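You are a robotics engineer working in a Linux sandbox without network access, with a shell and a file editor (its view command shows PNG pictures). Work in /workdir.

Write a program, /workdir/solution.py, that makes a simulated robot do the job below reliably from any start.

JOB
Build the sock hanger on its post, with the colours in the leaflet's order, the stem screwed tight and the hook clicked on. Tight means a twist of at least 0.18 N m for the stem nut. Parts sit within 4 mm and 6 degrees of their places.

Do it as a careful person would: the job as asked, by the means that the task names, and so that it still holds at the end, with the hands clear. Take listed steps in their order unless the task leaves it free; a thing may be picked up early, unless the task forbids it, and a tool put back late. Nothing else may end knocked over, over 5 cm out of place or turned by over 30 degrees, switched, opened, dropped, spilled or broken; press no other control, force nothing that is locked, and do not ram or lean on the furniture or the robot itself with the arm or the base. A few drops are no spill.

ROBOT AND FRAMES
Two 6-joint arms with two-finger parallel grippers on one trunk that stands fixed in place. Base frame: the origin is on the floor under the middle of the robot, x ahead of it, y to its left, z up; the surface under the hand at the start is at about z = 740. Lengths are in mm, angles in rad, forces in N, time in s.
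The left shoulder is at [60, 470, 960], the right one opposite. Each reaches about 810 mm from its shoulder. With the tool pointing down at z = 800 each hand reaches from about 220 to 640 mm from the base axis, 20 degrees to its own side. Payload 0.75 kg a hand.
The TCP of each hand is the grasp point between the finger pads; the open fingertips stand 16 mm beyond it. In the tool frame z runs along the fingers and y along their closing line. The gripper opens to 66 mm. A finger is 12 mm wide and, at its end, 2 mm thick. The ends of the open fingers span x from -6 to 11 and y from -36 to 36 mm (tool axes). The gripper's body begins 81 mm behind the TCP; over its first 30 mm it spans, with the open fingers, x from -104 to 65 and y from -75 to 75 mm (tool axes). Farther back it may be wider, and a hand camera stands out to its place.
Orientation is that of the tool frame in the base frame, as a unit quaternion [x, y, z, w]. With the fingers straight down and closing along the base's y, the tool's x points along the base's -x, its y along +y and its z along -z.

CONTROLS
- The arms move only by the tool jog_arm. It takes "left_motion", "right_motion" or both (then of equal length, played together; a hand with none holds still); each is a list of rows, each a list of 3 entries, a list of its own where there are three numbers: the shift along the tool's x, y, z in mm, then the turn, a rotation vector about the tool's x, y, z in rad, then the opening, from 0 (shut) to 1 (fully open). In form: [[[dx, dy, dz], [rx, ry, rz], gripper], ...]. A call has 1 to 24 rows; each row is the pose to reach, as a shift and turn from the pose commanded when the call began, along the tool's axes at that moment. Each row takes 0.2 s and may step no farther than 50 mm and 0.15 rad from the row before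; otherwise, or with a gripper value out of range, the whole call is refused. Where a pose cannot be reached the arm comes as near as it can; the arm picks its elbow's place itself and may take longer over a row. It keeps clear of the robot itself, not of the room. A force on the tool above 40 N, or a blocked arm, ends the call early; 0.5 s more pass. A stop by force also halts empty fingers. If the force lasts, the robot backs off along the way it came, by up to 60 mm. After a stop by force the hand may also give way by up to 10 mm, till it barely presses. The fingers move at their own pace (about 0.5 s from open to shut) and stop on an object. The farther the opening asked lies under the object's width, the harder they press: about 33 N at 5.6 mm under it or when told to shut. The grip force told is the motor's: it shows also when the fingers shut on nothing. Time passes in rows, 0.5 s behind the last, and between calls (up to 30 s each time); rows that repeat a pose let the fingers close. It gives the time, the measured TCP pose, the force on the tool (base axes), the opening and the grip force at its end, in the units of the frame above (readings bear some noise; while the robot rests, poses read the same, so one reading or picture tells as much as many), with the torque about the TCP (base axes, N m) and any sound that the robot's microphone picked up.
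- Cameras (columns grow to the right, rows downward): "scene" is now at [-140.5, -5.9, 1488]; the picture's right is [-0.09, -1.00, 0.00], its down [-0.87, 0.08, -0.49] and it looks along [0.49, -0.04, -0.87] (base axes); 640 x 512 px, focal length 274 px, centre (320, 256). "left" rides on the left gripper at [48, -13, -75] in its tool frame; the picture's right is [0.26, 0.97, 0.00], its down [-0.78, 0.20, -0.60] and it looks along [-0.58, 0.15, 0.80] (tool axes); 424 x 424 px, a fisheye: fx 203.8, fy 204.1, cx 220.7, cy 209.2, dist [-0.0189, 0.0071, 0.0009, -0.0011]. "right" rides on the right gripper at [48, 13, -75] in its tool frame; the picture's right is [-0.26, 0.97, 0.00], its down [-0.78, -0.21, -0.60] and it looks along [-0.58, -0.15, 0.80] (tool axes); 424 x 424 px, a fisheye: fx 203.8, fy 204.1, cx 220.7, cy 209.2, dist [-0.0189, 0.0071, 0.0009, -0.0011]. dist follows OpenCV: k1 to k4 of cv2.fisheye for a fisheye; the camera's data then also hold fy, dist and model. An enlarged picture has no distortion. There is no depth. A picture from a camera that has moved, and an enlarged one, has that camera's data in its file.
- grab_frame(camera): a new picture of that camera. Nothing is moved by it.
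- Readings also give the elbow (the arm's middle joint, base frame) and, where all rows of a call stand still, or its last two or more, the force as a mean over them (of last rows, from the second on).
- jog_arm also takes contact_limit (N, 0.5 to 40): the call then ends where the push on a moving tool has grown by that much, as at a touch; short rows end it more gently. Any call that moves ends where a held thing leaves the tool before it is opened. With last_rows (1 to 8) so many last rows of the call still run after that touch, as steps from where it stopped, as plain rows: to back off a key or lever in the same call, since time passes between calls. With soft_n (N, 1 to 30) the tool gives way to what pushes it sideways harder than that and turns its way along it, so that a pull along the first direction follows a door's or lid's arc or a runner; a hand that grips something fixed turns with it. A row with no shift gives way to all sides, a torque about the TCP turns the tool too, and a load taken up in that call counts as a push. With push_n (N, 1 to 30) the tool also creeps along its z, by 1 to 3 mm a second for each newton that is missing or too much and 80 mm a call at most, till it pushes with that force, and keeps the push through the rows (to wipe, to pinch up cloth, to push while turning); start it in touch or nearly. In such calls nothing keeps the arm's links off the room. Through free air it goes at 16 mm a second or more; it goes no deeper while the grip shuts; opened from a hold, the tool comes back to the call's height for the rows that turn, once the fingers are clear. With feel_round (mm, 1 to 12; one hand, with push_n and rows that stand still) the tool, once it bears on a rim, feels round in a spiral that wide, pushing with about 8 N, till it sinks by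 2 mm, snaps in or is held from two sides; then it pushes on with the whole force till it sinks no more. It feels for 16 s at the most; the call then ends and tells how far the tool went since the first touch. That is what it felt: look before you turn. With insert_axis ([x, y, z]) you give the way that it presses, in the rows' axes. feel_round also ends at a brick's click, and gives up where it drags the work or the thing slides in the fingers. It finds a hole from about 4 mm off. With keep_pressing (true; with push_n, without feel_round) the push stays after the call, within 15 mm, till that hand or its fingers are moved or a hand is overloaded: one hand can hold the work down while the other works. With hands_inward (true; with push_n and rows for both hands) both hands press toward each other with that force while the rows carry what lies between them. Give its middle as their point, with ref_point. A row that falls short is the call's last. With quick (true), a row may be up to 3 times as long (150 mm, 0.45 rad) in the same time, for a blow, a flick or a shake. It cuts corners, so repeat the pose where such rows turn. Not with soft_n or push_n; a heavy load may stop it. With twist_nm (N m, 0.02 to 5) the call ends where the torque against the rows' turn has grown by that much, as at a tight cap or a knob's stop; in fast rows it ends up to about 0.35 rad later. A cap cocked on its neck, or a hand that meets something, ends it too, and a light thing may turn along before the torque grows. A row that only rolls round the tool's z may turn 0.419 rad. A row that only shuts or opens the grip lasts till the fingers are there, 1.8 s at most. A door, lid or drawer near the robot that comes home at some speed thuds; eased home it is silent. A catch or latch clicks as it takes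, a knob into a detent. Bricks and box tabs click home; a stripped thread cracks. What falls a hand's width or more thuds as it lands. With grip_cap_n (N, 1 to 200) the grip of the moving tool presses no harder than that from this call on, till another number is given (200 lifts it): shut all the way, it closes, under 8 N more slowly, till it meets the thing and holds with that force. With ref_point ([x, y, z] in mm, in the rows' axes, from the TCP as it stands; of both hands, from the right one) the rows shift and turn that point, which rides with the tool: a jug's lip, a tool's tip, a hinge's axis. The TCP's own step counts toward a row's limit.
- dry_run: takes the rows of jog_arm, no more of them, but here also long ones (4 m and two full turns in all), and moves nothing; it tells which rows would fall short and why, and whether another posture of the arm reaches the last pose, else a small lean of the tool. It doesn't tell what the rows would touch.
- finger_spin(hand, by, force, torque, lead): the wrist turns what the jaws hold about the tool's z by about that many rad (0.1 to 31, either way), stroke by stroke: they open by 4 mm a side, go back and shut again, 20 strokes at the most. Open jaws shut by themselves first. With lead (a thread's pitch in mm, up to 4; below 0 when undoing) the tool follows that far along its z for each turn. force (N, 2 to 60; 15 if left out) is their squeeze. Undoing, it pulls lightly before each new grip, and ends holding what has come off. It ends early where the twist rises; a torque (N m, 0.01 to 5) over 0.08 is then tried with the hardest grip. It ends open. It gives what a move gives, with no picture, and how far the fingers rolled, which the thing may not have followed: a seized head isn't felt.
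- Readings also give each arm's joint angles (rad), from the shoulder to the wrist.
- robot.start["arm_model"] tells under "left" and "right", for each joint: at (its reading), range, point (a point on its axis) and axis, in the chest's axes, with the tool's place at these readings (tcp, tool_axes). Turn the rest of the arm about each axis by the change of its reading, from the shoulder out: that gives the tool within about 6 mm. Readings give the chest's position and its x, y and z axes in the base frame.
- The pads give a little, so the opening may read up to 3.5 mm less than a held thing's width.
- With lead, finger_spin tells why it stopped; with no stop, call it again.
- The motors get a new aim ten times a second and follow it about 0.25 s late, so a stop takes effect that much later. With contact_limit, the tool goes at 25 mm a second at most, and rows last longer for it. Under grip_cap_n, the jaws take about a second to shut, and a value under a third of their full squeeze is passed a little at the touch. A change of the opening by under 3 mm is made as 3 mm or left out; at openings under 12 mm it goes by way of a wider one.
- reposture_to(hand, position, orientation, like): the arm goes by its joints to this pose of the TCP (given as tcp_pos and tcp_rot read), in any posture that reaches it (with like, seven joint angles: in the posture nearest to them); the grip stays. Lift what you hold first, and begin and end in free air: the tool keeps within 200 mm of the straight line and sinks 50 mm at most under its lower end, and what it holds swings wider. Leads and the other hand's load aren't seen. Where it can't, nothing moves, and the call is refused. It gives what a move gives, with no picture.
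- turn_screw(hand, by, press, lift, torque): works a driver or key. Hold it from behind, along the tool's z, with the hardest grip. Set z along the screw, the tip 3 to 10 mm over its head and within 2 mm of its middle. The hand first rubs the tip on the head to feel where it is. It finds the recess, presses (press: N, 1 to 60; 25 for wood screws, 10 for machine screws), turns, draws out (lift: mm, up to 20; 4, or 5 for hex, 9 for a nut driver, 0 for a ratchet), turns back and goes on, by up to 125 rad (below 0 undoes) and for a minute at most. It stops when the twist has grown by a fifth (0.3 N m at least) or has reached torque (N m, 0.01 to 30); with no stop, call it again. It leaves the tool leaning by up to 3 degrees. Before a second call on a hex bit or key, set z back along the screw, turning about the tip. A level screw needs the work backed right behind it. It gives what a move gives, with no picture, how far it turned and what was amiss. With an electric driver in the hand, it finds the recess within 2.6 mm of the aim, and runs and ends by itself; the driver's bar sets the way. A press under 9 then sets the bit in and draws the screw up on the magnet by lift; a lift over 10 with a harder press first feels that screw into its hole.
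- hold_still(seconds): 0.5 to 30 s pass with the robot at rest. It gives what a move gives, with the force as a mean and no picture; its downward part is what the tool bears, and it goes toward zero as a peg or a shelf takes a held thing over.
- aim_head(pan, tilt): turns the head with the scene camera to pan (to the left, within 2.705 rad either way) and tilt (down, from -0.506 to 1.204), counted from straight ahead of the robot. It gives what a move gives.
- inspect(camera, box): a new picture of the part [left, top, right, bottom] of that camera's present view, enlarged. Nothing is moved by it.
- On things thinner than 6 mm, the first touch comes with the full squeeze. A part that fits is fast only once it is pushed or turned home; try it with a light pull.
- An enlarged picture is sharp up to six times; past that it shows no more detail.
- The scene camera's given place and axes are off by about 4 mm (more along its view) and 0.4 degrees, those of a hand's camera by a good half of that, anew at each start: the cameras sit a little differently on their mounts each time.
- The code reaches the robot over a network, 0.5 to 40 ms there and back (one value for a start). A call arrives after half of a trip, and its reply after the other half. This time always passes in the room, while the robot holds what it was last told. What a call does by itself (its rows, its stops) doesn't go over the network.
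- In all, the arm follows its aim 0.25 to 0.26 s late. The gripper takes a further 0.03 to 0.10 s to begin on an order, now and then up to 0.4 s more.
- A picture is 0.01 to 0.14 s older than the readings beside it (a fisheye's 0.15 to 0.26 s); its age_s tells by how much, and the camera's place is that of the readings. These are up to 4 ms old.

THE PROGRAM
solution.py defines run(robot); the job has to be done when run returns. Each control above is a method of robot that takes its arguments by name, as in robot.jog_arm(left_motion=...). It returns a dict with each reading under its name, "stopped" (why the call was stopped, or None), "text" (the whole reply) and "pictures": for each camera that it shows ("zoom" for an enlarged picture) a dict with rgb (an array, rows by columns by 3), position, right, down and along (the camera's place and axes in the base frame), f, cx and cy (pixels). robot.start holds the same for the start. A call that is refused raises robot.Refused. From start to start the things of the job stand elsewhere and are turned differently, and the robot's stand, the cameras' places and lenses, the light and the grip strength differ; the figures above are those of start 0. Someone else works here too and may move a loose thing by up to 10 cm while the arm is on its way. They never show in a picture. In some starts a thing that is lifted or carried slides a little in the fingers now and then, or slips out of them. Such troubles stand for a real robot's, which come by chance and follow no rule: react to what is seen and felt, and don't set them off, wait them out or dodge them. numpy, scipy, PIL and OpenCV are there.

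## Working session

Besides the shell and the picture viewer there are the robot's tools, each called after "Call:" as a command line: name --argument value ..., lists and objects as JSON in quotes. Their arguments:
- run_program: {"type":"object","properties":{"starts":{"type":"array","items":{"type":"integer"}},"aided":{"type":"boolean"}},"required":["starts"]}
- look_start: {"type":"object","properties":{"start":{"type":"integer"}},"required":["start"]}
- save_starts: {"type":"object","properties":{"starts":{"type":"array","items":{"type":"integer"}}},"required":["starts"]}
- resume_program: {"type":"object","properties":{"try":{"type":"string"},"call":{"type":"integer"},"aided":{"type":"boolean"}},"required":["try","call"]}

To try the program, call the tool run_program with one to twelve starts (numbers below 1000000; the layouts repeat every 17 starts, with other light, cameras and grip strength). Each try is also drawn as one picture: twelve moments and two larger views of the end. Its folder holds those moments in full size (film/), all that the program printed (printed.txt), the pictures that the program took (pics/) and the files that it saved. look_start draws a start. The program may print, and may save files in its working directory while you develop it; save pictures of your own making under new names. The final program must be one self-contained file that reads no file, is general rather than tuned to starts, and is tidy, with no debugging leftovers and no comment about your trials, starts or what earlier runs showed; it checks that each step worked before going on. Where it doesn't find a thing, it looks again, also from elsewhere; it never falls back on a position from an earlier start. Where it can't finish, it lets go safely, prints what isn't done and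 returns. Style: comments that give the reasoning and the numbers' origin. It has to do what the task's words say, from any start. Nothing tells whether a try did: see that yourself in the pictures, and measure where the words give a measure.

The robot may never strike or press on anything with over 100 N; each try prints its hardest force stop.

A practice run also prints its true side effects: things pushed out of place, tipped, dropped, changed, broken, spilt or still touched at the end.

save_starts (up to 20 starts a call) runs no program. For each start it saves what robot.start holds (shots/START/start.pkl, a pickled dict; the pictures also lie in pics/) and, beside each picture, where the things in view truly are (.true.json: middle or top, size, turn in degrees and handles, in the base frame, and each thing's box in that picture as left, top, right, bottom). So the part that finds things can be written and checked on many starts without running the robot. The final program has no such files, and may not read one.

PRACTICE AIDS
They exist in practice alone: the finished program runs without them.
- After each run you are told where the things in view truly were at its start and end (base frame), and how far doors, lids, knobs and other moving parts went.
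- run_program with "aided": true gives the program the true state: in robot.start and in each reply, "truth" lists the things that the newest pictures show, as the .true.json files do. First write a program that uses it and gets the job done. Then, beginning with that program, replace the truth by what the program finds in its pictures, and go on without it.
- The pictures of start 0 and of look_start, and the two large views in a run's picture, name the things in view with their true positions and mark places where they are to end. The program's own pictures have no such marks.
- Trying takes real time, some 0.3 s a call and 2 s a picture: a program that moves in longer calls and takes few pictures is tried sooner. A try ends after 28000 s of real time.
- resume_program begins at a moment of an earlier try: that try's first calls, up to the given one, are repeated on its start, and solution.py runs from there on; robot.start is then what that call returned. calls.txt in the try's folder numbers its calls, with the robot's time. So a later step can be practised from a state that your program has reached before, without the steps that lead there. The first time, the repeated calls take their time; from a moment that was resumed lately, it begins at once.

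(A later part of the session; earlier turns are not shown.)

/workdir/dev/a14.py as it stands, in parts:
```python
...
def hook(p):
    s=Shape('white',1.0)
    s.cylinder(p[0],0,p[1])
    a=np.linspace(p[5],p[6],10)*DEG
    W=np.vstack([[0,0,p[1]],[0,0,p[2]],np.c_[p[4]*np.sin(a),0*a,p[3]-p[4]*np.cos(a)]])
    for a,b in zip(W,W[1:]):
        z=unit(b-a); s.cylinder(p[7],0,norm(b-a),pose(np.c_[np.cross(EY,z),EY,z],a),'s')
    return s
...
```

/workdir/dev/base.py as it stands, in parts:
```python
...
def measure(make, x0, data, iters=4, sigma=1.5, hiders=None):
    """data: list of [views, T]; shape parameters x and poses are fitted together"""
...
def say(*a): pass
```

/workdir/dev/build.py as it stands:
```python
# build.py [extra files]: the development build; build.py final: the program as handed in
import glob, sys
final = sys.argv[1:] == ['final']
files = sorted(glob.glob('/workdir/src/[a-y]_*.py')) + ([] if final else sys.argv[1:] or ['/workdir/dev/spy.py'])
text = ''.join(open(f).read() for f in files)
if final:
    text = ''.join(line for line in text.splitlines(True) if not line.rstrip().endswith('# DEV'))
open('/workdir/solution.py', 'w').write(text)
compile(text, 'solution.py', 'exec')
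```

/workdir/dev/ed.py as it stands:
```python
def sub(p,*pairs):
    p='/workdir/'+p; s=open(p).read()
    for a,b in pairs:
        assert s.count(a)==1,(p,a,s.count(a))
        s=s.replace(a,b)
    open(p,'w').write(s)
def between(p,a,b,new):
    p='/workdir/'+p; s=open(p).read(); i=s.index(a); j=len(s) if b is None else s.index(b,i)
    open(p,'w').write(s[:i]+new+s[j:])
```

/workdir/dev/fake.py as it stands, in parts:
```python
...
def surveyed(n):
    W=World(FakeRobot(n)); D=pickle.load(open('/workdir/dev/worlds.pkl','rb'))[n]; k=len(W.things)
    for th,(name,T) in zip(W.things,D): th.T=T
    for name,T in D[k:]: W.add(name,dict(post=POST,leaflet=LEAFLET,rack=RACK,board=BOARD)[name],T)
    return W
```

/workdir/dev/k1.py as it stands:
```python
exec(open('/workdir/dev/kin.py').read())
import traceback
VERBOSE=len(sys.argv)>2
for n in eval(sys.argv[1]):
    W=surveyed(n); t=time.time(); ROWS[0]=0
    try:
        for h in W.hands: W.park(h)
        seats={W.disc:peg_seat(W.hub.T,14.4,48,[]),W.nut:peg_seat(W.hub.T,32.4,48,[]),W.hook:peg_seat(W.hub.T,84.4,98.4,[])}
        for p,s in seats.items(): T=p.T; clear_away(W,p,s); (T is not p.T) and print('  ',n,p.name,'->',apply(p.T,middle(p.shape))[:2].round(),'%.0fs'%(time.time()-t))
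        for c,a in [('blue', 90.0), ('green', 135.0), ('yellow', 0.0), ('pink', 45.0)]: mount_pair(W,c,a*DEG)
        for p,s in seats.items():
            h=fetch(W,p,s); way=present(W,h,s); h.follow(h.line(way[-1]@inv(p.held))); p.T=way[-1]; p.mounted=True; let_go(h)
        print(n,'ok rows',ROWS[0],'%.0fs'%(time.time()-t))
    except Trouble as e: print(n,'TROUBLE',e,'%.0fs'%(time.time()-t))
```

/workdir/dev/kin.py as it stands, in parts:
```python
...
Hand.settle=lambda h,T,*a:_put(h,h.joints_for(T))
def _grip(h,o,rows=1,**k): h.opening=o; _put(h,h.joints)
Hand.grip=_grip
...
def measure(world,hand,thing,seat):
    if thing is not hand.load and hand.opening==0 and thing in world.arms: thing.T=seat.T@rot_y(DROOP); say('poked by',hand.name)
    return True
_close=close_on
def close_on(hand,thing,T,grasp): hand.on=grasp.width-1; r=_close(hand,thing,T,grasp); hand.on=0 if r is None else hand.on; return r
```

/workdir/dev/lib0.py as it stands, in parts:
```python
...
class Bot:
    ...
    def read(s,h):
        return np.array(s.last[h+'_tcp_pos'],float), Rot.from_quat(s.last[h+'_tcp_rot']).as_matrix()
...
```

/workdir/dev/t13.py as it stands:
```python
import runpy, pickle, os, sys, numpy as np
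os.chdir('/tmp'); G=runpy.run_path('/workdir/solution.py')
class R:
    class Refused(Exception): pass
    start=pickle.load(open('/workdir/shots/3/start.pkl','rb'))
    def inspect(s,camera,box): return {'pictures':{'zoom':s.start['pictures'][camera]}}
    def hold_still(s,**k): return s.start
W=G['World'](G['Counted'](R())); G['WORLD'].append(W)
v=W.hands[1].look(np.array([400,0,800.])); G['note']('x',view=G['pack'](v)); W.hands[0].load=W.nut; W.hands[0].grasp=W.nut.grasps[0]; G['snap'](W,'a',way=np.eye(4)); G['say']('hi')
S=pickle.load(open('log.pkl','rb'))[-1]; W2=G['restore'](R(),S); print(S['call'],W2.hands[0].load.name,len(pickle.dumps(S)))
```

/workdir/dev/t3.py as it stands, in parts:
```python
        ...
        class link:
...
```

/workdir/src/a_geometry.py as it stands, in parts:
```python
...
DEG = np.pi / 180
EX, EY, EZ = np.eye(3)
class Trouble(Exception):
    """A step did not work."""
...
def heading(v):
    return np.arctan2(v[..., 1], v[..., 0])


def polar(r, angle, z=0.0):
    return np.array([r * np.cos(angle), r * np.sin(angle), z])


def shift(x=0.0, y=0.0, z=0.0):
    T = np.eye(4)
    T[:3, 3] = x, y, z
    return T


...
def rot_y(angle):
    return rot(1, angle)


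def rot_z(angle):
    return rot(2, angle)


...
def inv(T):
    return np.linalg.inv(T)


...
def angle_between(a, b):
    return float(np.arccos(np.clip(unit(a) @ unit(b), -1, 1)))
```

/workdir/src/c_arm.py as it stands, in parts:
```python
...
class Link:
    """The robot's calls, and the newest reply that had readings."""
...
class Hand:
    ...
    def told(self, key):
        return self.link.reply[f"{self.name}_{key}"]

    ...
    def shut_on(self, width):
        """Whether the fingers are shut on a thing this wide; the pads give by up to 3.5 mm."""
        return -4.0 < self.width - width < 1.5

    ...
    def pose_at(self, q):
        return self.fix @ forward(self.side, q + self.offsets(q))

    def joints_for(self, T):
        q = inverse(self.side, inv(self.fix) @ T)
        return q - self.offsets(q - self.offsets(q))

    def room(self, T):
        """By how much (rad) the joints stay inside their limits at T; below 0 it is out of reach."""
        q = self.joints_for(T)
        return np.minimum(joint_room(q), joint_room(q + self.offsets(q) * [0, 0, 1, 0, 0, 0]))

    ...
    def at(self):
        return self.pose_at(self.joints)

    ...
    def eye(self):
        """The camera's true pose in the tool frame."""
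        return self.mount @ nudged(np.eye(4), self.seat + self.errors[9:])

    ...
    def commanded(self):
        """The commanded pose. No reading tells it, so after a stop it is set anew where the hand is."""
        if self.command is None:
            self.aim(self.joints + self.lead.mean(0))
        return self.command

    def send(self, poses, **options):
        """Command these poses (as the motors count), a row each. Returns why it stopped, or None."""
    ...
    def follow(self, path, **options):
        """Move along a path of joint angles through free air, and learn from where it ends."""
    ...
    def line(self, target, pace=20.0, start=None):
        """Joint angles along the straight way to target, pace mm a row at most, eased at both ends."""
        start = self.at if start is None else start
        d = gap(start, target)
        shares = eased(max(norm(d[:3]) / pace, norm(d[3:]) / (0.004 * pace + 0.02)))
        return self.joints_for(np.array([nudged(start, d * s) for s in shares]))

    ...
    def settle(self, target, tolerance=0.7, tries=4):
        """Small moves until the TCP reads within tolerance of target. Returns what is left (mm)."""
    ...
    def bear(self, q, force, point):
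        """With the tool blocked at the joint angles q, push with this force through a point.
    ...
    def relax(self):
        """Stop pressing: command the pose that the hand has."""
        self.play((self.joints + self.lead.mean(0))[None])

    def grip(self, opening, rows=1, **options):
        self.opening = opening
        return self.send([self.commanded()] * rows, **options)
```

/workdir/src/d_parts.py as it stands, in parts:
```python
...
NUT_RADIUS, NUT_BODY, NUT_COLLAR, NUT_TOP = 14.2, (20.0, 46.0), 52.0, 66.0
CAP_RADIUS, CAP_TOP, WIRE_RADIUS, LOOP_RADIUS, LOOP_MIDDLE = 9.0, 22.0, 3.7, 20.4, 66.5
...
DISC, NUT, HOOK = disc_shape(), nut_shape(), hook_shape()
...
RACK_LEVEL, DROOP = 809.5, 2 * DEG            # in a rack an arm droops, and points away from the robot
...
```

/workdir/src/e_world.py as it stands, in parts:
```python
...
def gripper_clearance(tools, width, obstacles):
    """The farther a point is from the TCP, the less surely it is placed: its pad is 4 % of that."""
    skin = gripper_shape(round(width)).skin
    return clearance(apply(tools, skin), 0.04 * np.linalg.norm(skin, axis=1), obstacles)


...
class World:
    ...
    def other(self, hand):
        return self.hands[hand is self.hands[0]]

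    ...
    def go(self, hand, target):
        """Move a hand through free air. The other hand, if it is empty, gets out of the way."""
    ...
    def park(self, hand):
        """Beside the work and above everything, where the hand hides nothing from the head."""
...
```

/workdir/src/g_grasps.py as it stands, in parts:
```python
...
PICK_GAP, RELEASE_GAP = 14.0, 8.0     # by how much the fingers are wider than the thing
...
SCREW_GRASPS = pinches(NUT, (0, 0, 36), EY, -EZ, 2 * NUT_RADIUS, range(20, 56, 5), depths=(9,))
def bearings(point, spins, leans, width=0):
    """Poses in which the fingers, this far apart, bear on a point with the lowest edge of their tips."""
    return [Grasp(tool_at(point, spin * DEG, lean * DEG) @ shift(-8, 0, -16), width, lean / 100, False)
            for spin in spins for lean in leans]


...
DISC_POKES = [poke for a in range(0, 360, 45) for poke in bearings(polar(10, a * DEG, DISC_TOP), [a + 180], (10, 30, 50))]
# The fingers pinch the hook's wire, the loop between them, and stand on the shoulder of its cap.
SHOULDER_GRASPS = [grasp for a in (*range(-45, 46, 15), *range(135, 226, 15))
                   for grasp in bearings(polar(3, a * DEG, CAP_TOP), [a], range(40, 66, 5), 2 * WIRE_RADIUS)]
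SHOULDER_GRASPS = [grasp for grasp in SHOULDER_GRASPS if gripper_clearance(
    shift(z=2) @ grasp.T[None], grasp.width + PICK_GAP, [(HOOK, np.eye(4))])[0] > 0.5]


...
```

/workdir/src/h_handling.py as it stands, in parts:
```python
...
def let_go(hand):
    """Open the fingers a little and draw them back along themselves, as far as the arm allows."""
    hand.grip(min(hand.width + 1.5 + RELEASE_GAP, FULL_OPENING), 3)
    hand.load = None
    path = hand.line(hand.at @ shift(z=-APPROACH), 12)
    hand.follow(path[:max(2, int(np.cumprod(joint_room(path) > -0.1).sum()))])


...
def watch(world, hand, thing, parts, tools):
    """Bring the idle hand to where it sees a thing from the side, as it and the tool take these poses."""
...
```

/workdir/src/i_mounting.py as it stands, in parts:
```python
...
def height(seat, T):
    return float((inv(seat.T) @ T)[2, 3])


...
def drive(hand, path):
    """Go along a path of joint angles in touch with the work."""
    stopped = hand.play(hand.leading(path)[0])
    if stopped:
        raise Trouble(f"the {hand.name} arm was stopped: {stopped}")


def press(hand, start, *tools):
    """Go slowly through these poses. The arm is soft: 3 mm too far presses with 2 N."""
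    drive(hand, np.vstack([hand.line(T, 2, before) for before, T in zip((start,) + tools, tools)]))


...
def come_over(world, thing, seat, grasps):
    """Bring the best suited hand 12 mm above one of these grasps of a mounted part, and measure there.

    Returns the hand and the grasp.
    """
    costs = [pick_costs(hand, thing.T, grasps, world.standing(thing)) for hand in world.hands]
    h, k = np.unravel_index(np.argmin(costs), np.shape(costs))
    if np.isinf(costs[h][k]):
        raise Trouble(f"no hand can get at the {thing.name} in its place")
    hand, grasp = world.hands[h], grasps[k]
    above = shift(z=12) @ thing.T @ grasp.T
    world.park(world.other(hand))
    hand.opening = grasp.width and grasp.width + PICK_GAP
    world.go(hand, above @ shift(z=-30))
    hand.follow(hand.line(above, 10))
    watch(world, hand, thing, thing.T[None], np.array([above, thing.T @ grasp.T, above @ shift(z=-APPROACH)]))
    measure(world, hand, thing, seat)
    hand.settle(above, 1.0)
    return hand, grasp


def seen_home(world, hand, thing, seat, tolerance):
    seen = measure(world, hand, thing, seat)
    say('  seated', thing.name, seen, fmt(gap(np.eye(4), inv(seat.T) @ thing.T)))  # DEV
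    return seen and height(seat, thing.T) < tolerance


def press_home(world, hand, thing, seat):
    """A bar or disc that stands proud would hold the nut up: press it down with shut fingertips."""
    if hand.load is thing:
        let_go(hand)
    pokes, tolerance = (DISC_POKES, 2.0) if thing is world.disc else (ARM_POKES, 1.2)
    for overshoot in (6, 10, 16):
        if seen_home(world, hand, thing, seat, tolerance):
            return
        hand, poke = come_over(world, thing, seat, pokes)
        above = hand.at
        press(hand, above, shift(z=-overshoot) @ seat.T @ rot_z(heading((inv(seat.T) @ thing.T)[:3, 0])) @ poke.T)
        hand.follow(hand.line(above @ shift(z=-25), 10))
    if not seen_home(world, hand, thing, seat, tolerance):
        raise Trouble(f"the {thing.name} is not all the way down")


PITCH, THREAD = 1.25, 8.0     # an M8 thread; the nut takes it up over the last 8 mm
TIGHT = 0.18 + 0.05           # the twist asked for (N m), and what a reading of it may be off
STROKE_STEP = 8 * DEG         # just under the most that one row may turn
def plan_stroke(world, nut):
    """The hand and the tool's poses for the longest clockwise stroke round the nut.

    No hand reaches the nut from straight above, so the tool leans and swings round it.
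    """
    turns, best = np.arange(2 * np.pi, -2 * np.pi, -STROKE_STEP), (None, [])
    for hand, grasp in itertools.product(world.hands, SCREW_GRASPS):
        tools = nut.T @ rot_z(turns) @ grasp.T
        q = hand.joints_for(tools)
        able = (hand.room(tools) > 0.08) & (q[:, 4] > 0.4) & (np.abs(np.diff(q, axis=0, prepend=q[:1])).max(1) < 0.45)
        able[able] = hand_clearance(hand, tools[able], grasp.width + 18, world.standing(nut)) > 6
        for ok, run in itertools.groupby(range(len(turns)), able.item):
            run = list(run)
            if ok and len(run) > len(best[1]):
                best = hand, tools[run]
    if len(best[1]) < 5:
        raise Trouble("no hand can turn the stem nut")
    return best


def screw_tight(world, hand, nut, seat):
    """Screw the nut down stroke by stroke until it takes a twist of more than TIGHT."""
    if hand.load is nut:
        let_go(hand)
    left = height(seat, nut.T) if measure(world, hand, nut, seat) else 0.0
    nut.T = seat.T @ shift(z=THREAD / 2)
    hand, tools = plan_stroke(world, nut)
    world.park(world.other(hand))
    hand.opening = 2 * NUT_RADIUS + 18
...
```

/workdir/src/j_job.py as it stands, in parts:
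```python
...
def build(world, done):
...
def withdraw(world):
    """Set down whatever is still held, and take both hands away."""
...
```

```bash
cd /workdir && export OMP_NUM_THREADS=1 OPENBLAS_NUM_THREADS=1 && python3 - <<'EOF'
exec(open('/workdir/dev/ed.py').read())
import re
sub('src/c_arm.py', ('''    def grip(self, opening, rows=1, **options):
        self.opening = opening
        return self.send([self.commanded()] * rows, **options)
''', '''    def grip(self, opening):
        self.opening = opening
        self.send([self.commanded()] * 3)
'''))
for f in ('h_handling', 'i_mounting'):
    p = '/workdir/src/%s.py' % f; s = open(p).read()
    s = re.sub(r'(\.grip\(.*), [13]\)', r'\1)', s); open(p, 'w').write(s)
sub('src/i_mounting.py',
('''    hand.settle(above, 1.0)
    return hand, grasp
''', '''    hand.settle(shift(z=12) @ thing.T @ grasp.T, 1.0)
    return hand, grasp
'''),
('''        hand, poke = come_over(world, thing, seat, pokes)
        above = hand.at
        press(hand, above, shift(z=-overshoot) @ seat.T @ rot_z(heading((inv(seat.T) @ thing.T)[:3, 0])) @ poke.T)
''', '''        hand = come_over(world, thing, seat, pokes)[0]
        above = hand.at
        press(hand, above, shift(z=-12 - height(seat, thing.T) - overshoot) @ above)
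'''))
between('src/i_mounting.py', 'def screw_tight', None, '''def stroke(hand, tools, steps):
    """Swing through the tool's poses in so many steps, and give the torque about the vertical after each.

    It bears down a little, so that the thread takes.
    """
    for part in np.array_split(hand.joints_for(shift(z=-2) @ tools[1:]), steps):
        drive(hand, part)
        yield hand.told("wrist_torque")[2]


def screw_tight(world, hand, nut, seat):
    """Screw the nut down stroke by stroke, the last of them in small steps, until it is tight."""
    if hand.load is nut:
        let_go(hand)
    left = height(seat, nut.T) if measure(world, hand, nut, seat) else 0.0
    nut.T = seat.T @ shift(z=THREAD / 2)
    hand, tools = plan_stroke(world, nut)
    steps, wide = len(tools) - 1, 2 * NUT_RADIUS + 18
    lead = PITCH * steps * STROKE_STEP / (2 * np.pi)
    world.park(world.other(hand))
    hand.opening = wide
    world.go(hand, tools[0] @ shift(z=-40))
    hand.follow(hand.line(tools[0], 10))
    say('stroke', hand.name, len(tools), 'lean %.0f' % (angle_between(tools[0][:3, 2], -EZ) / DEG), 'left %.1f' % left)  # DEV
    # The torque that is read has the joints' friction in it, alike in every stroke. An empty stroke tells it.
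    frictions = list(stroke(hand, tools, steps))
    say('  frictions', np.array(frictions))  # DEV
    for _ in range(int((THREAD + 3) / lead)):
        drive(hand, hand.joints_for(tools[-2::-1]))
        hand.settle(tools[0], 1.5, 1)
        hand.grip(0)
        if not hand.shut_on(2 * NUT_RADIUS):
            raise Trouble("the fingers missed the stem nut")
        left, twists = left - lead, [0.0]
        idle = frictions if left < 1 else frictions[-1:]
        for torque, friction in zip(stroke(hand, tools, len(idle)), idle):
            twists.append(torque - friction)
            if min(twists[-2:]) > TIGHT:                  # two readings, since one alone may be a stray
                break
        say('  twists %.1f' % left, np.array(twists[1:]), hand.width, (hand.at - tools[-1])[:3, 3])  # DEV
        hand.grip(wide)
        if min(twists[-2:]) > TIGHT:
            break
    else:
        raise Trouble("the stem nut does not come tight")
    nut.T = seat.T
    hand.follow(hand.line(hand.at @ shift(z=-30), 10))
    watch(world, hand, nut, nut.T[None], hand.at[None])
    if not seen_home(world, hand, nut, seat, 2.0):
        raise Trouble("the stem nut is not down on the disc")
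    nut.T = seat.T
    print(f"The stem nut is down, and tightened with {twists[-1]:.2f} N m.")


def push_until_click(hand, seat, give):
    """Push down ever harder, until the click or until the fingers have slid by give mm; then let go."""
    q, z = hand.joints, hand.at[2, 3]
    for force in range(6, 31, 3):                         # a push fit takes 5 to about 25 N
        stopped = hand.bear(q, -force * EZ, seat.T[:3, 3])
        say('  push', force, hand.at[:3, 3] - hand.pose_at(q)[:3, 3], hand.told('force'), hand.width)  # DEV
        if stopped or hand.link.reply.get("heard") or hand.at[2, 3] < z - give:
            break
    hand.relax()
    let_go(hand)


def click_on(world, hand, hook, seat):
    """A pinch on the cap slides at about 20 N. If that is too little, the fingers stand on the cap."""
    def clicked():
        return seen_home(world, hand, hook, seat, 2.0) and "snap" in world.link.heard

    if hand.load is hook:
        push_until_click(hand, seat, 3.5)
    if not clicked():
        hand, grasp = come_over(world, hook, seat, SHOULDER_GRASPS)
        hand.follow(hand.line(shift(z=2) @ hook.T @ grasp.T, 5))
        hand.grip(0)
        press(hand, hand.at, shift(z=-5) @ hand.at)
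        push_until_click(hand, seat, 8)
        if not clicked():
            raise Trouble("the hook has not clicked on")
''')
sub('dev/kin.py', ('def _grip(h,o,rows=1,**k)', 'def _grip(h,o)'), ('''    if thing is not hand.load and hand.opening==0 and thing in world.arms: thing.T=seat.T@rot_y(DROOP); say('poked by',hand.name)
''', '''    if thing is not hand.load and hand.opening==0 and thing in world.arms: thing.T=seat.T@rot_y(DROOP); say('poked by',hand.name)
    if thing is world.hook and thing is not hand.load: HK.append(1); world.link.heard='snap'*(len(HK)>1); thing.T=shift(z=-height(seat,thing.T))@thing.T
'''))
open('/workdir/dev/kin.py', 'a').write('''
HK=[]
def snap(*a,**k): pass
Link.call=lambda s,*a,**k:s.reply
Hand.shut_on=lambda h,w:True
Hand.bear=lambda *a:None
Hand.relax=lambda h:None
SN=[0]
def stroke(hand,tools,steps):
    SN[0]+=1; drive(hand,hand.joints_for(tools[1:]))
    if SN[0]==1: print('    stroke',hand.name,len(tools),'lean %.0f'%(angle_between(tools[0][:3,2],-EZ)/DEG))
    for k in range(steps): yield float(SN[0]>12)
def survey(W):
    SN[0]=0; HK.clear()
    for h in W.hands: W.park(h)
    return [('blue', 90*DEG), ('green', 135*DEG), ('yellow', 0.0), ('pink', 45*DEG)]
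''')
open('/workdir/dev/k1.py', 'w').write('''exec(open('/workdir/dev/kin.py').read())
VERBOSE=len(sys.argv)>2
for n in eval(sys.argv[1]):
    W=surveyed(n); t=time.time(); ROWS[0]=0; done=[]
    try:
        build(W,done); withdraw(W)
        print(n,'ok rows',ROWS[0],'%.0fs'%(time.time()-t),flush=True)
    except Trouble as e: print(n,'TROUBLE',e,len(done),'%.0fs'%(time.time()-t),flush=True)
''')
EOF
grep -n "grip(" src/*.py | cut -c1-140; python3 - <<'EOF'
exec(open('/workdir/dev/base.py').read())
print(len(SHOULDER_GRASPS), len(SCREW_GRASPS), len(DISC_POKES))
print(sorted({(round(heading(g.T[:3,2])/DEG), round(angle_between(g.T[:3,2],-EZ)/DEG)) for g in SHOULDER_GRASPS}))
EOF
(timeout 500 python3 dev/k1.py '[1,3,5,7]' > /tmp/k1a.txt 2>&1 &) ; timeout 500 python3 dev/k1.py '[2,8,15]'; cat /tmp/k1a.txt
```

```text
src/c_arm.py:294:    def grip(self, opening):
src/h_handling.py:120:    hand.grip(0)
src/h_handling.py:123:        hand.grip(grasp.width + PICK_GAP)
src/h_handling.py:161:    hand.grip(min(hand.width + 1.5 + RELEASE_GAP, FULL_OPENING))
src/i_mounting.py:179:        hand.grip(0)
src/i_mounting.py:189:        hand.grip(wide)
src/i_mounting.py:225:        hand.grip(0)
36 16 24
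[(-165, 40), (-165, 45), (-165, 50), (-165, 55), (-165, 60), (-165, 65), (-15, 40), (-15, 45), (-15, 50), (-15, 55), (-15, 60), (-15, 65), (0, 40), (0, 45), (0, 50), (0, 55), (0, 60), (0, 65), (15, 40), (15, 45), (15, 50), (15, 55), (15, 60), (15, 65), (165, 40), (165, 45), (165, 50), (165, 55), (165, 60), (165, 65), (180, 40), (180, 45), (180, 50), (180, 55), (180, 60), (180, 65)]Traceback (most recent call last):
  File "/workdir/dev/k1.py", line 6, in <module>
    build(W,done); withdraw(W)
    ~~~~~^^^^^^^^
  File "/workdir/src/j_job.py", line 75, in build
    persist(world, mount, thing, seat, finish)
    ~~~~~~~^^^^^^^^^^^^^^^^^^^^^^^^^^^^^^^^^^^
  File "/workdir/src/j_job.py", line 26, in persist
    return step(world, *arguments)
  File "/workdir/src/j_job.py", line 41, in mount
    finish(world, hand, thing, seat)
    ~~~~~~^^^^^^^^^^^^^^^^^^^^^^^^^^
  File "/workdir/src/i_mounting.py", line 165, in screw_tight
    hand, tools = plan_stroke(world, nut)
                  ~~~~~~~~~~~^^^^^^^^^^^^
  File "/workdir/src/i_mounting.py", line 139, in plan_stroke
    able[able] = hand_clearance(hand, tools[able], grasp.width + 18, world.standing(nut)) > 6
                 ~~~~~~~~~~~~~~^^^^^^^^^^^^^^^^^^^^^^^^^^^^^^^^^^^^^^^^^^^^^^^^^^^^^^^^^^
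  File "/workdir/src/e_world.py", line 44, in hand_clearance
    least = np.minimum(gripper_clearance(tools, width, obstacles),
                       ~~~~~~~~~~~~~~~~~^^^^^^^^^^^^^^^^^^^^^^^^^
  File "/workdir/src/e_world.py", line 38, in gripper_clearance
    return clearance(apply(tools, skin), 0.04 * np.linalg.norm(skin, axis=1), obstacles)
  File "/workdir/src/e_world.py", line 25, in clearance
    far, reach = np.full(len(pad), float(most)), most + pad.max()
                                                        ~~~~~~~^^
    return umr_maximum(a, axis, None, out, keepdims, initial, where)
ValueError: zero-size array to reduction operation maximum which has no identity
```

```bash
cd /workdir && export OMP_NUM_THREADS=1 OPENBLAS_NUM_THREADS=1 && pkill -f k1.py; python3 - <<'EOF'
exec(open('/workdir/dev/ed.py').read())
sub('src/e_world.py', ('most + pad.max()', 'most + pad.max(initial=0)'))
sub('src/g_grasps.py', ('''SHOULDER_GRASPS = [grasp for a in (*range(-45, 46, 15), *range(135, 226, 15))
                   for grasp in bearings(polar(3, a * DEG, CAP_TOP), [a], range(40, 66, 5), 2 * WIRE_RADIUS)]
SHOULDER_GRASPS = [grasp for grasp in SHOULDER_GRASPS if gripper_clearance(
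    shift(z=2) @ grasp.T[None], grasp.width + PICK_GAP, [(HOOK, np.eye(4))])[0] > 0.5]
''', '''SHOULDER_GRASPS = [grasp for a in (-15, 0, 15, 165, 180, 195)
                   for grasp in bearings(polar(3, a * DEG, CAP_TOP), [a], range(40, 66, 5), 2 * WIRE_RADIUS)]
'''))
EOF
(timeout 560 python3 dev/k1.py '[1,3,5,7,9,11,13]' > /tmp/k1a.txt 2>&1 &) ; timeout 560 python3 dev/k1.py '[2,8,15,0,4,6,10]'; cat /tmp/k1a.txt
```

```text
Trying again, since no free way for the right hand.
      ROOM right -0.14260000000000003 [ 0.71  1.1   0.2   0.19  2.16 -2.63]
    stroke right 39 lean 20
Trying again, since the stem nut does not come tight.
      ROOM right -0.14260000000000003 [ 0.84  1.13  0.2  -0.15  2.13  2.66]
      ROOM right -0.14260000000000003 [ 0.71  1.1   0.2   0.19  2.16 -2.63]
      ROOM right -0.14260000000000003 [ 0.84  1.13  0.2  -0.15  2.13  2.66]
The stem nut is down, and tightened with 1.00 N m.
2 ok rows 3848 35s
    stroke left 13 lean 40
The stem nut is down, and tightened with 1.00 N m.
8 ok rows 3503 30s
    stroke right 17 lean 40
The stem nut is down, and tightened with 1.00 N m.
15 ok rows 3485 32s
      ROOM right -0.14260000000000003 [ 0.69  1.12  0.2   0.55  1.81 -1.48]
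    stroke right 21 lean 31
The stem nut is down, and tightened with 1.00 N m.
0 ok rows 3427 33s
      ROOM left -0.14260000000000003 [ 0.96  1.1   0.2  -0.45  1.83  1.48]
    stroke left 21 lean 25
The stem nut is down, and tightened with 1.00 N m.
4 ok rows 3365 33s
    stroke left 16 lean 30
The stem nut is down, and tightened with 1.00 N m.
6 ok rows 3417 31s
      ROOM left -0.1426 [ 1.11  1.12  0.2  -0.54  1.81  1.47]
    stroke left 21 lean 30
      ROOM left -0.14260000000000003 [ 0.71  1.14  0.2   0.53  1.79 -1.47]
The stem nut is down, and tightened with 1.00 N m.
10 ok rows 3335 27s
    stroke left 16 lean 34
The stem nut is down, and tightened with 1.00 N m.
1 ok rows 3547 37s
    stroke right 17 lean 40
The stem nut is down, and tightened with 1.00 N m.
3 ok rows 3432 33s
    stroke left 17 lean 36
The stem nut is down, and tightened with 1.00 N m.
5 ok rows 3567 32s
      ROOM left -0.14260000000000003 [ 0.96  1.1   0.2  -0.45  1.82  1.47]
    stroke left 21 lean 25
The stem nut is down, and tightened with 1.00 N m.
7 ok rows 3463 30s
      ROOM right -0.14260000000000003 [ 0.65  1.09  0.2   0.35  1.81 -1.43]
    stroke right 21 lean 20
The stem nut is down, and tightened with 1.00 N m.
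9 ok rows 3137 24s
      ROOM left -0.14260000000000003 [ 0.96  1.1   0.2  -0.45  1.82  1.46]
    stroke left 21 lean 25
The stem nut is down, and tightened with 1.00 N m.
11 ok rows 3327 28s
      ROOM left -0.14260000000000003 [ 0.96  1.11  0.2  -0.46  1.83  1.47]
    stroke left 21 lean 26
The stem nut is down, and tightened with 1.00 N m.
13 ok rows 3311 28s
```

```bash
cd /workdir && export OMP_NUM_THREADS=1 OPENBLAS_NUM_THREADS=1 && python3 - <<'EOF'
exec(open('/workdir/dev/ed.py').read())
sub('src/i_mounting.py', ('''        able = (hand.room(tools) > 0.08) & (q[:, 4] > 0.4) & (np.abs(np.diff(q, axis=0, prepend=q[:1])).max(1) < 0.45)
''', '''        able = (hand.room(tools) > 0.08) & (hand.room(tools @ shift(z=-40)) > -0.05) & (q[:, 4] > 0.4)
        able[1:] &= np.abs(np.diff(q, axis=0)).max(1) < 0.45
'''))
sub('dev/kin.py', ('float(SN[0]>12)', 'float(SN[0]>6)'))
EOF
(timeout 560 python3 dev/k1.py '[12,14,16]' > /tmp/k1a.txt 2>&1 &) ; timeout 560 python3 dev/k1.py '[2]' v | grep -B6 -A3 -i "again" | cut -c1-150; timeout 560 python3 dev/k1.py '[9,8]'; cat /tmp/k1a.txt; python3 dev/build.py && python3 dev/t13.py
```

```text
    stroke right 21 lean 30
The stem nut is down, and tightened with 1.00 N m.
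9 ok rows 2851 23s
    stroke left 13 lean 40
The stem nut is down, and tightened with 1.00 N m.
8 ok rows 3439 29s
    stroke left 26 lean 20
The stem nut is down, and tightened with 1.00 N m.
12 ok rows 3038 38s
    stroke right 21 lean 30
The stem nut is down, and tightened with 1.00 N m.
14 ok rows 2977 30s
1 stem nut 6703
```

Call:
run_program --starts '[111,105,109,104]'

```text
start 111: the program ran to its end; ended at 1183 s after 762 calls; force stops 0; side effects: none; picture: runs/023_start111/film.png
truly, at the start (base frame, mm): blue peg arm middle [400.0, 193.0, 785.0], turned 27.0 degrees; green peg arm middle [407.0, -284.0, 785.0], turned -14.0 degrees; yellow peg arm middle [361.0, 272.0, 785.0], turned 27.0 degrees; pink peg arm middle [386.0, -369.0, 785.0], turned -14.0 degrees; blue peg arm middle [418.0, -241.0, 785.0], turned -14.0 degrees; green peg arm middle [380.0, 232.0, 785.0], turned 27.0 degrees; yellow peg arm middle [397.0, -327.0, 785.0], turned -14.0 degrees; pink peg arm middle [420.0, 154.0, 785.0], turned 27.0 degrees; locking disc middle [542.0, 262.0, 749.0], turned 73.0 degrees; stem nut middle [416.0, -490.0, 754.0], turned 43.0 degrees; swivel hook middle [694.0, -259.0, 747.0], turned 130.0 degrees; arm rack middle [367.0, 201.0, 774.0], turned -63.0 degrees; eight-sided hub middle [480.0, -50.0, 831.0], turned -90.0 degrees; arm rack middle [377.0, -299.0, 774.0], turned -104.0 degrees
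truly, at the end (base frame, mm): blue peg arm middle [482.0, 46.0, 799.0], turned 89.0 degrees; green peg arm middle [546.0, -120.0, 799.0], turned -47.0 degrees; yellow peg arm middle [384.0, -48.0, 799.0], turned 179.0 degrees; pink peg arm middle [410.0, -116.0, 799.0], turned -136.0 degrees; blue peg arm middle [477.0, -146.0, 799.0], turned -91.0 degrees; green peg arm middle [414.0, 20.0, 799.0], turned 133.0 degrees; yellow peg arm middle [576.0, -53.0, 799.0], turned -1.0 degrees; pink peg arm middle [550.0, 16.0, 799.0], turned 43.0 degrees; locking disc middle [479.0, -50.0, 846.0], turned 73.0 degrees; stem nut middle [480.0, -50.0, 888.0], turned -103.0 degrees; swivel hook middle [480.0, -50.0, 952.0], turned 109.0 degrees; arm rack middle [378.0, -299.0, 774.0], turned -103.0 degrees; peg board middle [565.0, -360.0, 751.0], turned -90.0 degrees; arm rack middle [365.0, 201.0, 774.0], turned -63.0 degrees
The stem nut is down, and tightened with 0.50 N m.
The sock hanger is built.

start 105: the program ran to its end; ended at 1627 s after 1028 calls; force stops 0; side effects: none; picture: runs/023_start105/film.png
truly, at the start (base frame, mm): blue peg arm middle [509.0, 304.0, 785.0], turned 36.0 degrees; green peg arm middle [474.0, -286.0, 785.0], turned -3.0 degrees; yellow peg arm middle [458.0, 375.0, 785.0], turned 36.0 degrees; pink peg arm middle [470.0, -373.0, 785.0], turned -3.0 degrees; blue peg arm middle [477.0, -242.0, 785.0], turned -3.0 degrees; green peg arm middle [483.0, 339.0, 785.0], turned 36.0 degrees; yellow peg arm middle [472.0, -330.0, 785.0], turned -3.0 degrees; pink peg arm middle [535.0, 268.0, 785.0], turned 36.0 degrees; locking disc middle [386.0, -39.0, 749.0], turned 41.0 degrees; stem nut middle [725.0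, -416.0, 754.0], turned 66.0 degrees; swivel hook middle [522.0, -158.0, 747.0], turned -103.0 degrees; eight-sided hub middle [530.0, -50.0, 831.0], turned -90.0 degrees; arm rack middle [448.0, -306.0, 774.0], turned -93.0 degrees; arm rack middle [476.0, 306.0, 774.0], turned -54.0 degrees
truly, at the end (base frame, mm): blue peg arm middle [533.0, 46.0, 799.0], turned 88.0 degrees; green peg arm middle [596.0, -120.0, 799.0], turned -47.0 degrees; yellow peg arm middle [626.0, -53.0, 799.0], turned -2.0 degrees; pink peg arm middle [460.0, -116.0, 799.0], turned -137.0 degrees; blue peg arm middle [527.0, -146.0, 799.0], turned -92.0 degrees; green peg arm middle [464.0, 20.0, 799.0], turned 133.0 degrees; yellow peg arm middle [434.0, -47.0, 799.0], turned 178.0 degrees; pink peg arm middle [600.0, 16.0, 799.0], turned 43.0 degrees; locking disc middle [530.0, -50.0, 846.0], turned 149.0 degrees; stem nut middle [530.0, -50.0, 888.0], turned -124.0 degrees; swivel hook middle [565.0, -433.0, 747.0], turned -36.0 degrees; arm rack middle [447.0, -307.0, 774.0], turned -92.0 degrees; arm rack middle [475.0, 306.0, 774.0], turned -54.0 degrees
Trying again, since the cameras do not find the disc over its seat.
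Trying again, since the disc is not all the way down.
Trying again, since the disc is not all the way down.
Trying again, since the disc is not all the way down.
The stem nut is down, and tightened with 0.43 N m.
Trying again, since the cameras do not find the hook over its seat.
Trying again, since the cameras do not find the hook over its seat.
Trying again, since the cameras do not find the hook over its seat.
Trying again, since the cameras do not find the hook over its seat.
Trying again, since the cameras do not find the hook over its seat.
Giving up, since the cameras do not find the hook over its seat.
Not done: hook

start 109: the program ran to its end; ended at 630 s after 404 calls; force stops 0; side effects: none; picture: runs/023_start109/film.png
truly, at the start (base frame, mm): blue peg arm middle [446.0, 342.0, 785.0], turned 22.0 degrees; green peg arm middle [367.0, -245.0, 785.0], turned 10.0 degrees; yellow peg arm middle [413.0, 423.0, 785.0], turned 22.0 degrees; pink peg arm middle [383.0, -332.0, 785.0], turned 10.0 degrees; blue peg arm middle [359.0, -202.0, 785.0], turned 10.0 degrees; green peg arm middle [429.0, 383.0, 785.0], turned 22.0 degrees; yellow peg arm middle [375.0, -289.0, 785.0], turned 10.0 degrees; pink peg arm middle [462.0, 301.0, 785.0], turned 22.0 degrees; locking disc middle [596.0, 165.0, 749.0], turned -121.0 degrees; stem nut middle [614.0, -59.0, 754.0], turned 161.0 degrees; swivel hook middle [532.0, -312.0, 753.0], turned -39.0 degrees; eight-sided hub middle [480.0, 50.0, 831.0], turned -90.0 degrees; arm rack middle [346.0, -272.0, 774.0], turned -80.0 degrees; peg board middle [582.0, -232.0, 751.0], turned -108.0 degrees; arm rack middle [414.0, 353.0, 774.0], turned -68.0 degrees
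truly, at the end (base frame, mm): blue peg arm middle [480.0, 147.0, 799.0], turned 90.0 degrees; green peg arm middle [548.0, -18.0, 799.0], turned -45.0 degrees; yellow peg arm middle [576.0, 50.0, 799.0], turned 0.0 degrees; pink peg arm middle [412.0, -18.0, 799.0], turned -135.0 degrees; blue peg arm middle [480.0, -46.0, 799.0], turned -90.0 degrees; green peg arm middle [412.0, 118.0, 799.0], turned 135.0 degrees; yellow peg arm middle [384.0, 51.0, 799.0], turned 180.0 degrees; pink peg arm middle [317.0, 482.0, 772.0], turned 23.0 degrees; locking disc middle [664.0, 343.0, 749.0], turned -104.0 degrees; stem nut middle [445.0, -482.0, 754.0], turned 87.0 degrees; swivel hook middle [532.0, -312.0, 753.0], turned -39.0 degrees; arm rack middle [414.0, 350.0, 774.0], turned -68.0 degrees; arm rack middle [345.0, -269.0, 774.0], turned -80.0 degrees; peg board middle [582.0, -232.0, 751.0], turned -108.0 degrees
Trying again, since no free way for the left hand.
Trying again, since no free way for the left hand.
Trying again, since no free way for the left hand.
Trying again, since no free way for the left hand.
Trying again, since no free way for the left hand.
Giving up, since no free way for the left hand.
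Not done: pink peg arm, disc, stem nut, hook

start 104: the program ran to its end; ended at 1118 s after 780 calls; force stops 0; side effects: none; picture: runs/023_start104/film.png
truly, at the start (base frame, mm): blue peg arm middle [337.0, 133.0, 785.0], turned -2.0 degrees; green peg arm middle [350.0, -435.0, 785.0], turned 15.0 degrees; yellow peg arm middle [340.0, 221.0, 785.0], turned -2.0 degrees; pink peg arm middle [373.0, -520.0, 785.0], turned 15.0 degrees; blue peg arm middle [339.0, -392.0, 785.0], turned 15.0 degrees; green peg arm middle [338.0, 177.0, 785.0], turned -2.0 degrees; yellow peg arm middle [361.0, -477.0, 785.0], turned 15.0 degrees; pink peg arm middle [336.0, 89.0, 785.0], turned -2.0 degrees; locking disc middle [566.0, 158.0, 749.0], turned 89.0 degrees; stem nut middle [293.0, -272.0, 754.0], turned 0.0 degrees; swivel hook middle [520.0, -223.0, 749.0], turned 39.0 degrees; eight-sided hub middle [430.0, -100.0, 831.0], turned -90.0 degrees; arm rack middle [312.0, 156.0, 774.0], turned -92.0 degrees; peg board middle [509.0, -330.0, 751.0], turned -102.0 degrees; arm rack middle [331.0, -463.0, 774.0], turned -75.0 degrees
truly, at the end (base frame, mm): blue peg arm middle [431.0, -4.0, 799.0], turned 89.0 degrees; green peg arm middle [498.0, -169.0, 799.0], turned -45.0 degrees; yellow peg arm middle [526.0, -101.0, 799.0], turned -1.0 degrees; pink peg arm middle [362.0, -167.0, 799.0], turned -136.0 degrees; blue peg arm middle [429.0, -196.0, 799.0], turned -91.0 degrees; green peg arm middle [363.0, -31.0, 799.0], turned 134.0 degrees; yellow peg arm middle [334.0, -99.0, 799.0], turned 179.0 degrees; pink peg arm middle [499.0, -33.0, 799.0], turned 44.0 degrees; locking disc middle [430.0, -100.0, 846.0], turned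 75.0 degrees; stem nut middle [430.0, -100.0, 888.0], turned 177.0 degrees; swivel hook middle [430.0, -100.0, 952.0], turned 89.0 degrees; arm rack middle [331.0, -460.0, 774.0], turned -77.0 degrees; peg board middle [509.0, -330.0, 751.0], turned -102.0 degrees; arm rack middle [314.0, 151.0, 774.0], turned -92.0 degrees; eight-sided hub middle [430.0, -100.0, 831.0], turned -91.0 degrees
The stem nut is down, and tightened with 0.43 N m.
The sock hanger is built.
```

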